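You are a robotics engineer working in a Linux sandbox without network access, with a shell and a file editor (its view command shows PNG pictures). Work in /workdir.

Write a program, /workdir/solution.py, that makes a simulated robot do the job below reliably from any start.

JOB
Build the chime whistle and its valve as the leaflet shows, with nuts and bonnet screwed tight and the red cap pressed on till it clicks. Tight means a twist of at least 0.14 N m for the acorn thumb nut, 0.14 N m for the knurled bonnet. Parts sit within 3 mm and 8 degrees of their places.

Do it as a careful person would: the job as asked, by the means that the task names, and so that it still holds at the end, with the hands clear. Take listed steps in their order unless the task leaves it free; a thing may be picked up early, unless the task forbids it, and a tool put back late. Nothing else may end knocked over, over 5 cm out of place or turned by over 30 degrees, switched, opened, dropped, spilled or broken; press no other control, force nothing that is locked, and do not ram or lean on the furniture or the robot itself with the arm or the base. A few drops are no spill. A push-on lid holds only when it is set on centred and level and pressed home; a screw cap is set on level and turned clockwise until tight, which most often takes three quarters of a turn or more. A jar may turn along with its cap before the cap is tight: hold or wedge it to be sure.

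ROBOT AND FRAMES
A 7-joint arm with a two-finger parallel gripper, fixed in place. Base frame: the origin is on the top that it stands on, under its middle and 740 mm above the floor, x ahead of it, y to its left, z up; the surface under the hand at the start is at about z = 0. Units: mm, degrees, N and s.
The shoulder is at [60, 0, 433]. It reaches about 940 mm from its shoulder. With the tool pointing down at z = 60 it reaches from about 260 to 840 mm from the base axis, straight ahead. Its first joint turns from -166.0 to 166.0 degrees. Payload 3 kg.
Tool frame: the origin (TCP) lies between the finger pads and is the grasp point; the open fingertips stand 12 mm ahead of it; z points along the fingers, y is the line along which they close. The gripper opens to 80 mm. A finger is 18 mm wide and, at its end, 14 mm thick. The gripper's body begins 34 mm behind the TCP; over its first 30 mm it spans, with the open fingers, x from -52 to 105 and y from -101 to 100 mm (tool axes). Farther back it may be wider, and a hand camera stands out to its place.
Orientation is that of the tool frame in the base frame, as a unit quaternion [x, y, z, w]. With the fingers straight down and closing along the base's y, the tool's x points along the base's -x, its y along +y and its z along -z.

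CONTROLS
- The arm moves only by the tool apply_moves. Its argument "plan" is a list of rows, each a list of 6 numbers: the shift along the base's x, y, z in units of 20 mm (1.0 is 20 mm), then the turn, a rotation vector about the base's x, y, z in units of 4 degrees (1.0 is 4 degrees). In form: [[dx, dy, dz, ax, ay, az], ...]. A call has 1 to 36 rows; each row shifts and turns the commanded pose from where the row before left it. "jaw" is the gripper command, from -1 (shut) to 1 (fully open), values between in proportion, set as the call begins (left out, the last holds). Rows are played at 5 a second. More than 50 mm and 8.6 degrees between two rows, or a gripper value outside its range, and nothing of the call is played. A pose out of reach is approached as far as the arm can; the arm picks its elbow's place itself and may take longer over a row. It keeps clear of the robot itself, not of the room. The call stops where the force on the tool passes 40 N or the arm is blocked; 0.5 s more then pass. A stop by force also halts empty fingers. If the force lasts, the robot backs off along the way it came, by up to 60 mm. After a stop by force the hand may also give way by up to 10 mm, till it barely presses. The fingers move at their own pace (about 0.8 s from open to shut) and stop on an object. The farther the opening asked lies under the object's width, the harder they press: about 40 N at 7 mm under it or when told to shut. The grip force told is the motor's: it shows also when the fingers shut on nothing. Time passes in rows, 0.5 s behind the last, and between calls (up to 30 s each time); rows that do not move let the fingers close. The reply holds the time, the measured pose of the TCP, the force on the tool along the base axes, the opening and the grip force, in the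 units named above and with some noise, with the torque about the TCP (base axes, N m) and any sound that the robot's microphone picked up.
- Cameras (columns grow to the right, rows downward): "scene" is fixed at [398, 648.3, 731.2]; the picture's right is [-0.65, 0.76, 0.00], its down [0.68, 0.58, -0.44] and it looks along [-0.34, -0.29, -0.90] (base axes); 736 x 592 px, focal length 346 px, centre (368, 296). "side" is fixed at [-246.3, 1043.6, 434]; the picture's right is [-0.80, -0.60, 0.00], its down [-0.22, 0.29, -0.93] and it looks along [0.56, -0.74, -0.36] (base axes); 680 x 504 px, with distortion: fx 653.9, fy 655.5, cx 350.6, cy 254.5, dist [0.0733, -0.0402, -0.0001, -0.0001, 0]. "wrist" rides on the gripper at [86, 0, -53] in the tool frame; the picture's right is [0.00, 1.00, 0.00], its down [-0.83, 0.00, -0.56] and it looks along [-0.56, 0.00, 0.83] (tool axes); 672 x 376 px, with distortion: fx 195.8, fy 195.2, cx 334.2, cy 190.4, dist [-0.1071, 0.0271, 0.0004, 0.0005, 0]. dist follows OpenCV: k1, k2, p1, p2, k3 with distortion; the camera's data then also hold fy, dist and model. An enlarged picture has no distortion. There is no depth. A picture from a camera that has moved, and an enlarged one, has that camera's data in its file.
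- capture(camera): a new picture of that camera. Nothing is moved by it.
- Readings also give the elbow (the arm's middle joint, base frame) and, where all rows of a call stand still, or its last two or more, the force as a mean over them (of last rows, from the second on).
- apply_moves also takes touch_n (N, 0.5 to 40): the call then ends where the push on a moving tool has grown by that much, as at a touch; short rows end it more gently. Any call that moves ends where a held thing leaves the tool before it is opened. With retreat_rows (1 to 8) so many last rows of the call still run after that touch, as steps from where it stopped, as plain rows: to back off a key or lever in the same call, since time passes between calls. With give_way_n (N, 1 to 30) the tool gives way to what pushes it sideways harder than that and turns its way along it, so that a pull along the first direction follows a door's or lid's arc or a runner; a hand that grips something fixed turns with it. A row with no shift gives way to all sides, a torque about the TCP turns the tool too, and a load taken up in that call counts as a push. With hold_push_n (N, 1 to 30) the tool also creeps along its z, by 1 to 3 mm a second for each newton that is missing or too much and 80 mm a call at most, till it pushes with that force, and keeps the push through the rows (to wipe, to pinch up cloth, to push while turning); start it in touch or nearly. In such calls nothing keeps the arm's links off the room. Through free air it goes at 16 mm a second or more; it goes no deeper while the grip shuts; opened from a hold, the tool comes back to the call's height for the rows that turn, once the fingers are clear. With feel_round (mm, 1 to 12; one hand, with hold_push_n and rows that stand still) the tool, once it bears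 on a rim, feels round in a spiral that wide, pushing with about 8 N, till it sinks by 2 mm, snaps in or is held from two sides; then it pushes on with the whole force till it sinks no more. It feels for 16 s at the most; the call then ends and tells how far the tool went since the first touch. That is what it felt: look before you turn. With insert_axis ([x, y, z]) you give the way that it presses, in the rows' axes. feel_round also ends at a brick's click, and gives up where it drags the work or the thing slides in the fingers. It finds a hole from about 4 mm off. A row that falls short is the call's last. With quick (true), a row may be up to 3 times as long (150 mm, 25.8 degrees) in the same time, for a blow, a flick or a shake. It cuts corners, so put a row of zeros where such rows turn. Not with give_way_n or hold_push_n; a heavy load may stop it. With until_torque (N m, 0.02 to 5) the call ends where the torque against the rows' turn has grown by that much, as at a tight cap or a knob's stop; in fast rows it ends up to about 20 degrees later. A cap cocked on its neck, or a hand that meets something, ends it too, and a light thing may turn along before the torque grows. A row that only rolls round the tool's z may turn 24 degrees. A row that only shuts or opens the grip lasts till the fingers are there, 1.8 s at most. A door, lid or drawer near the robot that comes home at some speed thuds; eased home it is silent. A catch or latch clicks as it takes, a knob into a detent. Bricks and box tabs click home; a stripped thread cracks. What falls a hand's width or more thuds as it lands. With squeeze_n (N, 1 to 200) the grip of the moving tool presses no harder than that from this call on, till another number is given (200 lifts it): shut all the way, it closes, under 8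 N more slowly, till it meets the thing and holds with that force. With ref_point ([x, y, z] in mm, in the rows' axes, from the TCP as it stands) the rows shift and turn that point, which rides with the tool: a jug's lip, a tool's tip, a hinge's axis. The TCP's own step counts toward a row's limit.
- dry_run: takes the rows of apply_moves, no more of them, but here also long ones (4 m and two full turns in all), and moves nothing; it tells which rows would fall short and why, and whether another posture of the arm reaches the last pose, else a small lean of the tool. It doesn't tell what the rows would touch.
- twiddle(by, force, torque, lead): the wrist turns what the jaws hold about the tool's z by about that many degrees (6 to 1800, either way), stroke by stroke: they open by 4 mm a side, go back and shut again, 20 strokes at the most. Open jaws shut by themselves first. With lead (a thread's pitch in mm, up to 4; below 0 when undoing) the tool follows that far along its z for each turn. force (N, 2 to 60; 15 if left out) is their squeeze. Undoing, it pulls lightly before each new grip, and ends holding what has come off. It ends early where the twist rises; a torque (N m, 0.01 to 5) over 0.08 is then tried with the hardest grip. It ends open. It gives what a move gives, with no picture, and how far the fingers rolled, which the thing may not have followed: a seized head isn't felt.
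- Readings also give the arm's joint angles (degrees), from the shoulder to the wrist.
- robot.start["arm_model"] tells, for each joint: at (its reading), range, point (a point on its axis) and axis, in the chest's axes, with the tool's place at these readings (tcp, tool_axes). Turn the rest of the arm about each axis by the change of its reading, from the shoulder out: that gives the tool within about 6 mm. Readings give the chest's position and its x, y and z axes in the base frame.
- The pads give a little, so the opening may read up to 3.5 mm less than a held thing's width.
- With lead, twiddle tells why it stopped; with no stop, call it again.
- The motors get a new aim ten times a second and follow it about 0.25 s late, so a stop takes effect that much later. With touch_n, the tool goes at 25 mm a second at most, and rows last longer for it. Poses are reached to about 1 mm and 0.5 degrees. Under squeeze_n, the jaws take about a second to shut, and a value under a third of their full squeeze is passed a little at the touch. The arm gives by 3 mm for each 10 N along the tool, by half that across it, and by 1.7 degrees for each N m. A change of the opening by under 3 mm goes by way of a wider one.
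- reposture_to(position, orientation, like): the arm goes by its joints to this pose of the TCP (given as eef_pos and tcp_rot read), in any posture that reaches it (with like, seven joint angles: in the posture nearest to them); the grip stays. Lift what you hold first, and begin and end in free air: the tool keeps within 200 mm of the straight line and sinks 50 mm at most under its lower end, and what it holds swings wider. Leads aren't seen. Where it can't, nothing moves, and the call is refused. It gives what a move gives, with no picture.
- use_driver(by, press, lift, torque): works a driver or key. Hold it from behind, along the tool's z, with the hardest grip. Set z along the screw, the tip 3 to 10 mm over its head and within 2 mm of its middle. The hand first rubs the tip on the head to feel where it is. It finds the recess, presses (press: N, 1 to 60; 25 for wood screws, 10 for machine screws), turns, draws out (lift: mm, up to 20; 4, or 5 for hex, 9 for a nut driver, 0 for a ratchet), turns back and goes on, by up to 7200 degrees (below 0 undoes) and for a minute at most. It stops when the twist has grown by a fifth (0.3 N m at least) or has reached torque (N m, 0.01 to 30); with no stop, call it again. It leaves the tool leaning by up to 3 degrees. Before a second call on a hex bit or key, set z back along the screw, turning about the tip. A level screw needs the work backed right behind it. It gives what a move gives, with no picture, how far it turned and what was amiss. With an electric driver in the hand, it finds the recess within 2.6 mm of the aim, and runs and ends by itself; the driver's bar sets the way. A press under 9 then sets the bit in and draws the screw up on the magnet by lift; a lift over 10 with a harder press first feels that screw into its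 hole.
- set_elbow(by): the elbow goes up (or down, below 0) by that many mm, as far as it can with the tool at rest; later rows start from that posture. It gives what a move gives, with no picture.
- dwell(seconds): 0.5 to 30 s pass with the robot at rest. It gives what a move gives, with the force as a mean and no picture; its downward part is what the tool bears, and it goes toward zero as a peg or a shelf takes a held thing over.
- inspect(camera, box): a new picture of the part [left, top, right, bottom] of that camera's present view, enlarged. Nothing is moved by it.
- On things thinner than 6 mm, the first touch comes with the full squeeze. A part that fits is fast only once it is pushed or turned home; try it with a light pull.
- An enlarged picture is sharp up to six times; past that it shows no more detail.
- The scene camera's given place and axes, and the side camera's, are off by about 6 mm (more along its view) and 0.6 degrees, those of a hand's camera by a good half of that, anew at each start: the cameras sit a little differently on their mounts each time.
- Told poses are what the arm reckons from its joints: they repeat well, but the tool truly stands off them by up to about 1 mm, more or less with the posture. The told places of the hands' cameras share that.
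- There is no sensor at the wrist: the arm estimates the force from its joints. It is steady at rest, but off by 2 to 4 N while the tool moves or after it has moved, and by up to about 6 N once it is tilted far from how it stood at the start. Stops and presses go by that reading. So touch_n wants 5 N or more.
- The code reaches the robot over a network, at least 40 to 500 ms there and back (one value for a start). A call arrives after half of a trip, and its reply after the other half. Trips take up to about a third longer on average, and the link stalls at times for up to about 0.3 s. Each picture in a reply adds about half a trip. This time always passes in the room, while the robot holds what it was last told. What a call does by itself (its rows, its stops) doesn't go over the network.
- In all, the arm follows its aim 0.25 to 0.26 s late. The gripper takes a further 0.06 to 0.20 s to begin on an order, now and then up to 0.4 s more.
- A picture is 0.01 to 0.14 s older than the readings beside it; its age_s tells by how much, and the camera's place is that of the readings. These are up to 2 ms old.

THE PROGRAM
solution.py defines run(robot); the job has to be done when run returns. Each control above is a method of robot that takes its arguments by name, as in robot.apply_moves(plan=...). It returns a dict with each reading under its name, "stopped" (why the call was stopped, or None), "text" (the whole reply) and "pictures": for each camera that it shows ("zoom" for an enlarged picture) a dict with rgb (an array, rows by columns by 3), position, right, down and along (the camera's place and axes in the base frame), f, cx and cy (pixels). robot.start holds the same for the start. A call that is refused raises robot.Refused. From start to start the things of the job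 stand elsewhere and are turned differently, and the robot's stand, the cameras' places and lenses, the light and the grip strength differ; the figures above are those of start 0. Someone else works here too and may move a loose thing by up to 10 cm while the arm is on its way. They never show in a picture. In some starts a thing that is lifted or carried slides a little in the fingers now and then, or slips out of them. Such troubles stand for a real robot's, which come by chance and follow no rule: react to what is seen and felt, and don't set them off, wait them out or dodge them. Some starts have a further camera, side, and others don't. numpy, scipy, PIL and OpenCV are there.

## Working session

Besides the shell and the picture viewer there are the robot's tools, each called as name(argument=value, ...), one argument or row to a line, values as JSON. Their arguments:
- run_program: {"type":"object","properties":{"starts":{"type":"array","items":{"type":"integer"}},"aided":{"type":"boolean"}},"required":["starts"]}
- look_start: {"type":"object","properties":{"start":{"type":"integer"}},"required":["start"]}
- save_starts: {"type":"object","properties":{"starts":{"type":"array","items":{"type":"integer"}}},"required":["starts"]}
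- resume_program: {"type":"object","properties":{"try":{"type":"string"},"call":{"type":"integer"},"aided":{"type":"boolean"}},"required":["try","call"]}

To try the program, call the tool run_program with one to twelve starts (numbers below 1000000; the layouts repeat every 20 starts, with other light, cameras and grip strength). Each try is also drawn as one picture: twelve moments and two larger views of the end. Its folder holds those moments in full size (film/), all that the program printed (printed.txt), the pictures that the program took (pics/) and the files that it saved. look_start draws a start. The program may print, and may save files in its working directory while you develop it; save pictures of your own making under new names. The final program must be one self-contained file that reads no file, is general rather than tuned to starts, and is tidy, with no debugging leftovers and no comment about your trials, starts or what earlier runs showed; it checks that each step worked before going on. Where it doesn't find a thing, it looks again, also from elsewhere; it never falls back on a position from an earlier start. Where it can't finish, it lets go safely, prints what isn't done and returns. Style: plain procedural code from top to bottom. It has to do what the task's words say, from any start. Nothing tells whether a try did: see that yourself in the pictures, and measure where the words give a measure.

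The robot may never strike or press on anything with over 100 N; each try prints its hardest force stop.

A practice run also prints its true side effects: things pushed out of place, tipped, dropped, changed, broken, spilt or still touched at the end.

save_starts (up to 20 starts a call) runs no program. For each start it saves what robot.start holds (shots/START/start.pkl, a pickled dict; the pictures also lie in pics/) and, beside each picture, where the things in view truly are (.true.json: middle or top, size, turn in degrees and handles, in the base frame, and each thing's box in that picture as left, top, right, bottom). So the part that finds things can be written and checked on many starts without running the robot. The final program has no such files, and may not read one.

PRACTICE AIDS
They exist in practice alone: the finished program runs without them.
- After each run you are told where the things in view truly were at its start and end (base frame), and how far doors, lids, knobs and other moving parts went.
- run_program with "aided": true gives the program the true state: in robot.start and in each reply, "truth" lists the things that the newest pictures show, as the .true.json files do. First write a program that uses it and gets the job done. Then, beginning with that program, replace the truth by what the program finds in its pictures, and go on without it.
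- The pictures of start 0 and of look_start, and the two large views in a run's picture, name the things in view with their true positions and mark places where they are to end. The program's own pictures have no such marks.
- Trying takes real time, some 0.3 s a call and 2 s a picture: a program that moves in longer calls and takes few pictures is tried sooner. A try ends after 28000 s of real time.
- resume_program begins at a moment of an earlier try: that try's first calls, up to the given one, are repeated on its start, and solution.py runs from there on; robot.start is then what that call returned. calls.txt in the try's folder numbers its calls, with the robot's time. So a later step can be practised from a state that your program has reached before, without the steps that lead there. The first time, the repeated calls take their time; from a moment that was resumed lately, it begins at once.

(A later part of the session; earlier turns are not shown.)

```bash
cd /workdir && ls && wc -l src/*.py dev/*.py && cat build.sh && cat src/00_head.py src/10_shapes.py src/12_fixtures.py src/15_hand.py src/20_geom.py
```

```text
__pycache__
build.sh
core.py
dev
mont.py
pics
runs
shots
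solution.py
src
start0
   11 src/00_head.py
   58 src/10_shapes.py
   32 src/12_fixtures.py
   17 src/15_hand.py
  105 src/20_geom.py
  219 src/30_camera.py
   30 src/32_colour.py
   37 src/35_models.py
   53 src/40_arm.py
   84 src/42_room.py
   81 src/45_furniture.py
  175 src/47_parts.py
  146 src/50_motion.py
  156 src/55_survey.py
  115 src/60_plan.py
   12 dev/a1.py
   28 dev/a2.py
   12 dev/a3.py
   18 dev/aid.py
   17 dev/b1.py
   46 dev/base.py
   24 dev/dv.py
  132 dev/exp.py
   67 dev/kin.py
   30 dev/rect.py
   17 dev/t1.py
   56 dev/t2.py
   11 dev/t3.py
   19 dev/t4.py
 1808 total
cd /workdir; for f in src/*.py; do cat $f; echo; echo; done | cat -s | python3 -c "
import sys,re
t=sys.stdin.read().rstrip()+'\n'
t=re.sub(r'\n+(def |# -{20})',r'\n\n\n\1',t)
t=re.sub(r'(# -{20}[^\n]*)\n+',r'\1\n\n',t)
t=re.sub(r'(\n    [^\n]*)\n\n([A-Z_]+ = )',r'\1\n\n\n\2',t)
print(t,end='')" > core.py
"""Builds the chime whistle and its valve in the order that the leaflet shows."""

from functools import lru_cache

import cv2
import numpy as np
from scipy.spatial.distance import cdist
from scipy.spatial.transform import Rotation

UP = np.array([0.0, 0.0, 1.0])
CIRCLE = np.column_stack([np.cos(np.arange(20) * np.pi / 10), np.sin(np.arange(20) * np.pi / 10)])
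# ---------------------------------------------------------------- the kit

def turned(profile, pieces, colour, filled=0.9, sway=0.7, **more):
    """A lathe-turned part. The profile runs (radius, height) from the foot up the outside and back
    down the inside; pieces are the height ranges in which the outside is convex."""
    profile = np.array(profile, float)
    along = np.roll(profile, -1, 0) - profile
    normal = np.column_stack([along[:, 1], -along[:, 0]]) / np.linalg.norm(along, axis=1)[:, None]
    radius, height = profile.max(0)
    solid = np.zeros((int(height * 10) + 3, int(radius * 10) + 3), np.uint8)
    cv2.fillPoly(solid, [np.rint(profile * 10 + [0, 1]).astype(np.int32)], 1)
    solid = cv2.erode(solid, np.ones((3, 3), np.uint8))
    outside = profile[:np.flatnonzero(profile[:, 1] == height)[0] + 1]
    rings = []
    for low, high, widest in pieces:
        ring = outside[(outside[:, 1] >= low) & (outside[:, 1] <= high) & (outside[:, 0] <= widest)]
        rings.append(np.vstack([np.column_stack([r * CIRCLE, np.full(len(CIRCLE), h)]) for r, h in ring]))
    sharp = (normal * np.roll(normal, 1, 0)).sum(1) < 0.8
    skin = [a + (b - a) * share for a, b in zip(outside, outside[1:])
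            for share in np.linspace(0, 1, int(np.linalg.norm(b - a) / 6) + 1, endpoint=False)] + [outside[-1]]
    skin = np.array([(r * x, r * y, h) for r, h in skin for x, y in CIRCLE[::1 if r > 7 else 2]])
    return dict(profile=profile, normal=normal, sharp=sharp & (profile[:, 0] > 0.5), solid=solid, rings=rings, skin=skin,
                radius=radius, height=height, colour=colour, filled=filled, sway=sway, **more)


def chamber(r):
    profile = [(3.5, 0), (8, 0), (8, 2), (4 + 0.52 * r, 6.6), (r, 11.5), (r, 21), (r - 2, 21), (r - 2, 12), (3.5, 12)]
    return turned(profile, [(0, 21, r)], 'brass', kind='chamber', width=2 * r, grips=(16.5,),
                  rest=93 - np.degrees(np.arctan2(r - 8, 11.5)), sway=6)


def spindle(r, h):
    profile = [(3.5, 0), (6.5, 0), (6.5, 6.5), (r, 6.5), (r, 9.5), (6.5, 9.5), (6.5, h), (3.5, h)]
    return turned(profile, [(0, h, 6.5), (6.5, 9.5, r)], 'brass', kind='spindle', width=13, grips=(h - 12, h - 24),
                  rest=90 + np.degrees(np.arctan2(r - 6.5, h - 9.5)))


def bell(r, h):
    profile = [(r - 1.5, 0), (r, 0), (r, h - 7.5), (r + 0.4, h - 6.5), (r - 0.2, h - 5.5), (r - 0.3, h - 3), (r - 1.3, h - 1.2),
               (r - 3, h - 0.3), (r - 5, h), (3.5, h), (3.5, h - 3), (r - 1.5, h - 3)]
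    return turned(profile, [(0, h, r + 1)], 'brass', kind='bell', width=2 * r, grips=(h - 15, h - 24), rest=90)


SHAPES = {
    'small chamber': chamber(13), 'middle chamber': chamber(16), 'large chamber': chamber(19),
    'small spindle': spindle(10.5, 57), 'middle spindle': spindle(13.5, 70), 'large spindle': spindle(16.5, 84),
    'small bell': bell(13, 45), 'middle bell': bell(16, 58), 'large bell': bell(19, 72),
    'nut': turned([(3.3, 0), (10.1, 0), (10.1, 10), (9, 11), (5.5, 11), (3.6, 13), (5.2, 14.8), (6, 17), (5.6, 19.5),
                   (3.8, 22.3), (0.6, 25), (0, 25), (0, 10), (3.3, 10)],
                  [(0, 11, 11), (13, 25, 7)], 'brass', kind='nut', width=20.2, grips=(6,), rest=117, sway=3),
    'spring': turned([(4.5, 0), (5.75, 0), (5.75, 30), (4.5, 30)], [(0, 30, 6)], 'steel', 0.7, kind='spring', width=11.5, grips=(24,), rest=90),
    'plunger': turned([(0, 0), (3, 0), (4, 1), (4, 9), (6.3, 9), (6.3, 18), (3, 18), (3, 43.5), (2.5, 44), (0, 44)],
                      [(0, 9, 4), (9, 18, 7), (18, 44, 3)], 'steel', 0.7, kind='plunger', width=6, grips=(33,), rest=97),
    'bonnet': turned([(9.2, 0), (13, 0), (13, 30), (10.5, 33), (3.5, 33), (3.5, 24), (9.2, 24)],
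                     [(0, 33, 13)], 'brass', kind='bonnet', width=26, grips=(25,), rest=90),
    'cap': turned([(3, 0), (11, 0), (11, 11), (10, 13), (7, 14.5), (0.1, 15), (0, 15), (0, 9), (3, 9)],
                  [(0, 15, 11)], 'red', kind='cap', width=22, grips=(7,), rest=90, sway=6),
}
SIZES = ('small', 'middle', 'large')
STUDS = {'small': (-92.0, 0, 113.0), 'middle': (-36.0, 0, 126.4), 'large': (26.0, 0, 140.0)}
VALVE = np.array([92.0, 0, 66.0])
PLATE = np.array([(-124.5, -44.6, 0), (124.5, 44.6, 11.7)])
BAR = np.array([(-111.8, -13.2, 11.7), (109.3, 13.2, 31.8)])
FITTINGS = [(turned([(0, 0), (3, 0), (3, z - 34), (1.6, z - 32), (0, z - 32)], [(0, z, 3)], 'steel'), np.array([x, 0, 32.0]))
            for x, _, z in STUDS.values()]
FITTINGS.append((turned([(0, 0), (12, 0), (12, 24.5), (9, 24.5), (9, 32), (8, 34), (6.7, 34), (6.7, 8), (0, 8)],
                        [(0, 24.5, 12), (24.5, 34, 9)], 'copper'), VALVE - 34 * UP))
STAND = np.array([(-220, -135, 55), (155, 225, 102)], float)
BOARD = np.array([(-150, -110, 0), (150, 110, 10)], float)
LEAFLET = np.array([(0, -205, 0), (0, 205, 306)], float)
LEAFLET_LEAN = 27.0
EASEL = np.array([(60, -211, 0), (220, 211, 120)], float)
WALL = 220.0


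def seat(over, entry, home, drop=0.0):
    """Where a part belongs on the manifold: the tip or mouth that it goes over, the height of its
    foot as it meets that and as it sits home, and how far short of home it may be let go."""
    return dict(over=np.array(over, float), entry=entry, home=home, drop=drop)


SEATS = {}
for size, tip in STUDS.items():
    SEATS[f'{size} chamber'] = seat(tip, tip[2], 31.8, 66)
    SEATS[f'{size} spindle'] = seat(tip, tip[2], 44.2, 20)
    SEATS[f'{size} bell'] = seat(tip, tip[2] + 3 - SHAPES[f'{size} bell']['height'], 61.2, 2)
    SEATS[f'{size} nut'] = seat(tip, tip[2], tip[2] - 4)
SEATS.update(spring=seat(VALVE, 64, 44, 10), plunger=seat(VALVE + 9 * UP, 74, 65, 0), bonnet=seat(VALVE, 72, 64), cap=seat(VALVE + 36 * UP, 102, 98))
MAP_STEP = 5.0
MAP = np.dstack(np.meshgrid(np.arange(-500, 1000, MAP_STEP), np.arange(-950, 950, MAP_STEP)))
EDGE_CONTRAST = 0.012
HOVER = 65.0
COLOURS = {'brass': 7, 'red': 9, 'steel': 5}
TILE = (174, 35, 494, 215)
SURE, DOUBTFUL = 0.55, 0.25


def hand_boxes(opening):
    """The hand as boxes in the tool frame: fingers first, then body, camera and wrist."""
    gap = opening / 2
    boxes = []
    for x, inner, outer, back, front in ((9, 0, 14, -10, 12), (10, 7, 21, -22, -10), (10.5, 12, 26.5, -34, -22)):
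        boxes += [((-x, gap + inner, back), (x, gap + outer, front)), ((-x, -gap - outer, back), (x, -gap - inner, front))]
    boxes += [((-21, -102, -70), (21, 102, -34)), ((-32, -104, -128), (32, 104, -62)), ((-53, -18, -88), (-20, 18, -41)),
              ((72, -15, -90), (113, 15, -46)), ((30, -7, -102), (80, 7, -66)), ((-46, -46, -260), (46, 46, -104)),
              ((-72, -90, -150), (72, 0, -104))]
    return np.array(boxes, float)
# ---------------------------------------------------------------- geometry

def unit(v):
    v = np.asarray(v, float)
    return v / np.maximum(np.linalg.norm(v, axis=-1, keepdims=True), 1e-9)


def turn(axis, degrees):
    """Rotation matrices about the x, y or z axis (0, 1 or 2)."""
    a = np.radians(np.asarray(degrees, float))
    i, j = (axis + 1) % 3, (axis + 2) % 3
    m = np.zeros(a.shape + (3, 3))
    m[..., axis, axis] = 1
    m[..., i, i] = m[..., j, j] = np.cos(a)
    m[..., j, i] = np.sin(a)
    m[..., i, j] = -np.sin(a)
    return m


def spin(vector):
    """The rotation matrix of a rotation vector given in degrees."""
    return Rotation.from_rotvec(np.array(vector, float), degrees=True).as_matrix()


def spin_of(matrix):
    return Rotation.from_matrix(matrix).as_rotvec(degrees=True)


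def angle_between(a, b):
    return np.degrees(np.arccos(np.clip(np.dot(unit(a), unit(b)), -1, 1)))


def heading(v):
    return np.degrees(np.arctan2(v[1], v[0]))


def pointing(azimuth, tilt):
    """The unit vector that leans from upright by tilt, towards azimuth."""
    return turn(2, azimuth) @ turn(1, tilt) @ UP


def frame_about(axis, towards=(1.0, 0.013, 0.007)):
    first = unit(towards - np.dot(towards, axis) * axis)
    return np.column_stack([first, np.cross(axis, first), axis])


def tool_frame(azimuth, tilt=0.0):
    """The tool pointing down with its camera towards azimuth; a positive tilt raises the camera."""
    return turn(2, azimuth) @ turn(1, -np.asarray(tilt, float)) @ np.diag([1.0, -1.0, -1.0])


def placed(pose, points):
    """Points given in the frame of a level thing at pose (x, y, yaw), in the base frame."""
    return np.asarray(points, float) @ turn(2, pose[2]).T + [pose[0], pose[1], 0]


def relative(pose, points):
    return (np.asarray(points, float) - [pose[0], pose[1], 0]) @ turn(2, pose[2])


def corners(low, high):
    return np.array([[x, y, z] for x in (low[0], high[0]) for y in (low[1], high[1]) for z in (low[2], high[2])], float)


def box_distance(points, low, high):
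    """Signed distance of points from an axis-parallel box."""
    d = np.maximum(low - points, points - high)
    return np.linalg.norm(np.maximum(d, 0), axis=-1) + np.minimum(d.max(-1), 0)


def crosses_box(points, eye, low, high):
    """Whether the line of sight from each point to the eye passes through an axis-parallel box."""
    way = eye - points
    way = np.where(np.abs(way) < 1e-9, 1e-9, way)
    a, b = (low - points) / way, (high - points) / way
    return np.maximum(np.minimum(a, b).max(-1), 0) < np.minimum(np.maximum(a, b).min(-1), 1)


def box_edges(low, high, step, eye=None):
    """Points along a box's edges and their directions; with an eye, only those that it can see."""
    points, tangents = [np.zeros((0, 3))], [np.zeros((0, 3))]
    for k in range(3):
        i, j = (k + 1) % 3, (k + 2) % 3
        count = max(1, int((high[k] - low[k]) / step))
        for a, b in ((low, low), (low, high), (high, low), (high, high)):
            if eye is None or any(eye[n] < low[n] if side is low else eye[n] > high[n] for n, side in ((i, a), (j, b))):
                line = np.zeros((count, 3))
                line[:, k], line[:, i], line[:, j] = low[k] + (np.arange(count) + 0.5) / count * (high[k] - low[k]), a[i], b[j]
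                points.append(line)
                tangents.append(np.tile(np.eye(3)[k], (count, 1)))
    return np.vstack(points), np.vstack(tangents)


def behind_part(shape, foot, axis, points, eye):
    """Whether a turned part, taken as a stack of cylinders, hides points from the eye."""
    frame = frame_about(axis)
    start, way = (points - foot) @ frame, (eye - points) @ frame
    way[:, 2] += 1e-6
    nearest = -(start[:, :2] * way[:, :2]).sum(1) / np.maximum((way[:, :2] ** 2).sum(1), 1e-9)
    hidden = np.zeros(len(points), bool)
    for ring in shape['rings']:
        ends = np.sort((np.array([[ring[:, 2].min()], [ring[:, 2].max()]]) - start[:, 2]) / way[:, 2], 0).clip(0, 1)
        closest = start[:, :2] + np.clip(nearest, *ends)[:, None] * way[:, :2]
        hidden |= (ends[1] > ends[0]) & (np.linalg.norm(closest, axis=1) < ring[:, 0].max() + 0.3)
    return hidden
```

```bash
cd /workdir && cat src/30_camera.py src/32_colour.py src/35_models.py
```

```text
# ---------------------------------------------------------------- pictures

def as_view(picture):
    """A picture with its camera: told_p and told_R as reported, p and R as corrected."""
    axes = np.array([picture['right'], picture['down'], picture['along']], float)
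    u, _, vt = np.linalg.svd(axes)
    place = np.array(picture['position'], float)
    return dict(rgb=np.asarray(picture['rgb']), p=place, R=u @ vt, told_p=place, told_R=u @ vt,
                f=np.array([picture['f'], picture.get('fy', picture['f'])], float),
                c=np.array([picture['cx'], picture['cy']], float) - 0.5, dist=picture.get('dist'))


def correct(view, error):
    """Applies a mounting error (shift in mm, turn in degrees, both in the camera's axes)."""
    view['p'] = view['told_p'] + error[:3] @ view['told_R']
    view['R'] = spin(error[3:]) @ view['told_R']
    return view


def project(view, points):
    """Pixel places of points; those behind the camera come to lie far outside the picture."""
    q = (np.asarray(points, float) - view['p']) @ view['R'].T
    xy = q[..., :2] / np.maximum(q[..., 2:], 1e-3)
    if view['dist'] is not None:
        r2 = np.minimum((xy ** 2).sum(-1, keepdims=True), 4.0)
        xy = xy * (1 + view['dist'][0] * r2 + view['dist'][1] * r2 ** 2)
    return np.clip(xy * view['f'] + view['c'], -2e4, 2e4)


def sight(view, pixels):
    """Unit rays through pixels."""
    seen = (np.asarray(pixels, float) - view['c']) / view['f']
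    xy = seen
    if view['dist'] is not None:
        for _ in range(12):
            r2 = np.minimum((xy ** 2).sum(-1, keepdims=True), 4.0)
            xy = seen / (1 + view['dist'][0] * r2 + view['dist'][1] * r2 ** 2)
    return unit(xy @ view['R'][:2] + view['R'][2])


def at_height(view, pixels, z):
    rays = sight(view, pixels)
    return view['p'] + rays * ((z - view['p'][2]) / np.minimum(rays[..., 2:], -1e-3))


def in_picture(view, pixels, border=0):
    height, width = view['rgb'].shape[:2]
    return np.all((pixels >= border) & (pixels <= [width - 1 - border, height - 1 - border]), -1)


def sample(image, pixels):
    """Interpolated values of an image at pixel places; zero outside it."""
    flat = pixels.reshape(-1, 2).astype(np.float32)
    count = len(flat)
    flat = np.vstack([flat, np.zeros((-count % 512 + 512, 2), np.float32)]).reshape(-1, 512, 2)
    values = cv2.remap(image, flat, None, cv2.INTER_LINEAR)
    return values.reshape((-1,) + image.shape[2:])[:count].reshape(pixels.shape[:-1] + image.shape[2:])


def gradients(view):
    """Colour gradients in which changes of hue count for more than changes of brightness."""
    if 'gradients' not in view:
        log = np.log(cv2.GaussianBlur(view['rgb'].astype(np.float32), (0, 0), 1.2) + 12)
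        tone = np.dstack([0.6 * log.mean(2), 1.5 * (log[..., 0] - log[..., 1]), log[..., 2] - log[..., :2].mean(2)])
        view['gradients'] = [cv2.Sobel(tone, cv2.CV_32F, dx, 1 - dx, scale=0.125) for dx in (1, 0)]
    return view['gradients']


# ---------------------------------------------------------------- fitting models to edges

def outline(shape, foot, axis, eye, step=1.0):
    """Points on the edges of a turned part that can be seen from the eye, and their directions."""
    frame = frame_about(axis, eye - foot + 1e-6)
    far, _, high = (eye - foot) @ frame
    profile, normal = shape['profile'], shape['normal']
    points, tangents = [], []
    for k, (r, h) in enumerate(profile):
        phi = np.linspace(0, 2 * np.pi, max(12, int(2 * np.pi * r / step)), endpoint=False)
        facing = [n[0] * (far * np.cos(phi) - r) + n[1] * (high - h) > 0 for n in (normal[k - 1], normal[k])]
        phi = phi[(facing[0] | facing[1]) if shape['sharp'][k] else (facing[0] != facing[1]) & (r > 0.5)]
        points.append(np.column_stack([r * np.cos(phi), r * np.sin(phi), np.full(len(phi), h)]))
        tangents.append(np.column_stack([-np.sin(phi), np.cos(phi), 0 * phi]))
        dr, dh = profile[(k + 1) % len(profile)] - profile[k]
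        cosine = (r * normal[k, 0] - normal[k, 1] * (high - h)) / (far * normal[k, 0] + 1e-9)
        if dh > 0 and abs(cosine) < 1:
            count = max(1, int(np.hypot(dr, dh) / step))
            share = (np.arange(count)[:, None] + 0.5) / count
            for sine in (np.sqrt(1 - cosine ** 2), -np.sqrt(1 - cosine ** 2)):
                way = np.array([dr * cosine, dr * sine, dh])
                points.append([r * cosine, r * sine, h] + share * way)
                tangents.append(np.tile(unit(way), (count, 1)))
    points, tangents = np.vstack(points), np.vstack(tangents)
    reach = np.arange(0.8, np.hypot(2 * shape['radius'], shape['height']), 0.7)
    path = points[:, None] + unit([far, 0, high] - points)[:, None] * reach[:, None]
    rows = np.clip(np.rint(path[..., 2] * 10 + 1).astype(int), 0, shape['solid'].shape[0] - 1)
    columns = np.minimum(np.rint(np.hypot(path[..., 0], path[..., 1]) * 10).astype(int), shape['solid'].shape[1] - 1)
    clear = ~shape['solid'][rows, columns].any(1)
    return foot + points[clear] @ frame.T, tangents[clear] @ frame.T


def edge_profiles(view, points, tangents, span):
    """Edge strength across model edges, span mm to either side of each."""
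    pixels = project(view, points)
    along = unit(project(view, points + 0.2 * tangents) - pixels)
    across = along[:, ::-1] * [1, -1]
    scale = view['f'][0] / np.median((points - view['p']) @ view['R'][2])
    offsets = np.arange(-int(span * scale) - 3, int(span * scale) + 4, 1.0)
    spots = pixels[:, None] + offsets[:, None] * across[:, None]
    slope = 0
    for slide in (-2, 0, 2):
        gx, gy = (sample(g, spots + slide * along[:, None]) for g in gradients(view))
        slope = slope + gx * across[:, None, :1] + gy * across[:, None, 1:]
    strength = np.linalg.norm(slope, axis=2) / 3 * in_picture(view, spots, 3)
    return pixels, across, offsets, strength, scale


def fit_edges(views, model, start, prior, spans, keep=None):
    """Fits parameters so that the model's edges lie on the pictures' edges.

    model(view, values) gives visible edge points, their directions and a function that projects
    those points for other values. prior holds how far each value may be expected to stray from
    start; spans are the search widths in mm, round by round. Gives the values, the share of the
    model's edges that found support, and the values' standard errors."""
    values, prior = np.array(start, float), np.array(prior, float)
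    support, normal = 0.0, np.diag(prior ** -2)
    for span in spans:
        rows = []
        for view in views:
            points, tangents, reproject = model(view, values)
            use = in_picture(view, project(view, points), 4) & ~behind_hand(view, points)
            if keep is not None:
                use &= keep(view, points)
            if use.sum() < 8:
                continue
            pixels, across, offsets, strength, scale = edge_profiles(view, points[use], tangents[use], 2 * span)
            left, middle, right = strength[:, :-2], strength[:, 1:-1], strength[:, 2:]
            peak = (middle > left) & (middle >= right)
            where = offsets[1:-1] + 0.5 * np.clip((right - left) / np.maximum(2 * middle - left - right, 1e-6), -1, 1)
            worth = peak * middle ** 2 / (middle ** 2 + EDGE_CONTRAST ** 2)
            jacobian = np.stack([((reproject(values + 0.01 * e)[use] - pixels) * across).sum(1) / 0.01
                                 for e in np.eye(len(values))], 1)
            rows.append((jacobian / scale, where / scale, worth, np.full(len(pixels), np.hypot(span, 0.7 / scale))))
        if not rows:
            return values, 0.0, prior
        change = np.zeros(len(values))
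        for _ in range(5):
            normal, pull, found = np.diag(prior ** -2), (start - values) / prior ** 2, []
            for jacobian, where, worth, width in rows:
                vote = worth * np.exp(-0.5 * ((where - (jacobian @ change)[:, None]) / width[:, None]) ** 2)
                found.append(vote.max(1))
                vote = vote / (vote.sum(1, keepdims=True) + 0.3) / (8 * width[:, None] ** 2)
                normal += jacobian.T @ (jacobian * vote.sum(1)[:, None])
                pull += jacobian.T @ (vote * where).sum(1)
            change = np.linalg.solve(normal, pull)
        values = values + change
        support = np.concatenate(found).mean()
    return values, support, np.sqrt(np.diag(np.linalg.inv(normal)))


def behind_hand(view, points):
    """Whether the fingers or the gripper's body hide points in a picture from the wrist."""
    hidden = np.zeros(points.shape[:-1], bool)
    if 'tool' in view:
        p, R, opening = view['tool']
        local, eye = (points - p) @ R, (view['p'] - p) @ R
        for low, high in hand_boxes(opening)[:7]:
            hidden |= crosses_box(local, eye, low - 0.7, high + 0.7)
    return hidden


def paint(view, image, points, value):
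    """Fills the outline of a convex body, or of as much of it as lies before the camera."""
    depth = (points - view['p']) @ view['R'][2] - 8
    a, b = np.nonzero((depth[:, None] > 0) & (depth < 0))
    points = np.vstack([points[depth > 0], points[a] + (points[b] - points[a]) * (depth[a] / (depth[a] - depth[b]))[:, None]])
    if len(points):
        cv2.fillConvexPoly(image, cv2.convexHull(np.rint(project(view, points)).astype(np.int32)), value)


def uncovered(view):
    """A mask of the pixels that do not show the hand."""
    if 'uncovered' not in view:
        view['uncovered'] = np.ones(view['rgb'].shape[:2], np.float32)
        p, R, opening = view['tool']
        for low, high in hand_boxes(opening)[:7]:
            paint(view, view['uncovered'], p + box_edges(low - 1.5, high + 1.5, 10)[0] @ R.T, 0)
    return view['uncovered']


def part_model(shape, pose_of, step=1.0):
    """The edge model of a turned part whose foot and axis are pose_of(values)."""
    def model(view, values):
        foot, axis = pose_of(values)
        points, tangents = outline(shape, foot, axis, view['p'], step)

        def reproject(other):
            new_foot, new_axis = pose_of(other)
            return project(view, new_foot + (points - foot) + np.cross(np.cross(axis, new_axis), points - foot))
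        return points, tangents, reproject
    return model


def best_shift(view, points, tangents, span):
    """The shift across the line of sight, of up to span mm, that lays edges best on the picture."""
    use = in_picture(view, project(view, points), 4) & ~behind_hand(view, points)
    if use.sum() < 8:
        return np.zeros(3)
    points = points[use]
    pixels = project(view, points)
    across = unit(project(view, points + 0.2 * tangents[use]) - pixels)[:, ::-1] * [1, -1]
    scale = view['f'][0] / np.median((points - view['p']) @ view['R'][2])
    steps = np.arange(-span * scale, span * scale + 1, max(1.5, span * scale / 24))
    shifts = np.stack(np.meshgrid(steps, steps), -1).reshape(-1, 2)
    every = max(1, len(pixels) // 200)
    gx, gy = (sample(g, pixels[::every] + shifts[:, None]) for g in gradients(view))
    strength = ((gx * across[::every, :1] + gy * across[::every, 1:]) ** 2).sum(2)
    other = ((gx * across[::every, 1:] - gy * across[::every, :1]) ** 2).sum(2)
    score = (strength / (strength + 3 * other + EDGE_CONTRAST ** 2)).mean(1)
    return shifts[score.argmax()] / scale @ view['R'][:2]
# ---------------------------------------------------------------- colours

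def ramp(values, zero, one):
    return np.clip((values - zero) / (one - zero), 0, 1)


def chroma(rgb):
    """Red and blue against green, and green itself, as logarithms."""
    log = np.log(cv2.GaussianBlur(rgb.astype(np.float32), (0, 0), 0.9) + 6)
    return np.dstack([log[..., 0] - log[..., 1], log[..., 2] - log[..., 1], log[..., 1]])


def table_colour(views):
    """The colour of the green table top, against which all other colours are told."""
    tones = np.vstack([chroma(view['rgb'])[::3, ::3].reshape(-1, 3) for view in views])
    return np.median(tones[(tones[:, 0] + tones[:, 1] < -0.2) & (tones[:, 0] < -0.07)], 0).astype(np.float32)


def colours(cell, view):
    """How much each pixel looks like each material, from 0 to 1."""
    if 'colours' not in view:
        red, blue, light = np.moveaxis(chroma(view['rgb']) - cell['green'], 2, 0)
        yellow = ramp(blue, -0.11, -0.22) * ramp(red, 0.0, 0.08)
        plain = ramp(blue, 0.16, 0.07) * (1 - yellow)
        grey = ramp(blue, 0.07, 0.16) * ramp(red, 0.48, 0.34)
        rust = ramp(red, 0.47, 0.55) * ramp(blue, 0.04, -0.04)
        view['colours'] = dict(table=plain * ramp(red, 0.22, 0.1), wood=plain * ramp(red, 0.22, 0.32) * (1 - rust), grey=grey,
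                               paper=grey * ramp(light, -0.15, 0.1), steel=grey * ramp(light, -1.1, -0.6),
                               brass=np.maximum(yellow, rust), red=ramp(red, 0.55, 0.9) * ramp(blue, -0.2, -0.05))
    return view['colours']
def manifold_edges(cell, eye):
    """The edges of the manifold and of what is built on it that can be seen from the eye, in its own frame."""
    things = FITTINGS + [(SHAPES[part['name']], part['foot']) for part in cell['built']]
    edges = [box_edges(low, high, 4, eye) for low, high in (PLATE, BAR)]
    edges = [(points[points[:, 2] > box[0, 2]], ways[points[:, 2] > box[0, 2]]) for (points, ways), box in zip(edges, (PLATE, BAR))]
    edges += [outline(shape, foot, UP, eye, 1.2) for shape, foot in things]
    points, tangents = (np.vstack(column) for column in zip(*edges))
    owner = np.repeat(np.arange(len(edges)), [len(edge[0]) for edge in edges]) - 2
    hidden = crosses_box(points, eye, BAR[0] + 0.5, BAR[1] - 0.5)
    for k, (shape, foot) in enumerate(things):
        hidden |= (owner != k) & behind_part(shape, foot, UP, points, eye)
    return points[~hidden], tangents[~hidden]


def fit_manifold(cell, views, pose, prior, spans, keep=None):
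    """Fits the manifold's x, y, yaw and z and the six figures of the camera's mounting error."""
    def model(view, values):
        correct(view, values[4:])
        points, tangents = manifold_edges(cell, relative(values, view['p']) - values[3] * UP)

        def reproject(other):
            return project(correct(dict(view), other[4:]), placed(other, points) + other[3] * UP)
        return placed(values, points) + values[3] * UP, tangents @ turn(2, values[2]).T, reproject
    return fit_edges(views, model, np.concatenate([pose[:3], [0], cell['error']]), prior, spans, keep)


def fit_part(views, part, prior, spans, frame=None, keep=None):
    """Fits a part's middle (three figures, along frame) and the turn of its axis about frame's axes."""
    shape, centre = SHAPES[part['name']], middle(part)
    frame = np.eye(3) if frame is None else frame

    def pose_of(values):
        axis = spin(frame @ values[3:]) @ part['axis']
        return centre + frame @ values[:3] - axis * shape['height'] / 2, axis
    values, support, _ = fit_edges(views, part_model(shape, pose_of), np.zeros(6), prior, spans, keep)
    foot, axis = pose_of(values)
    return dict(part, foot=foot, axis=axis), support
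```

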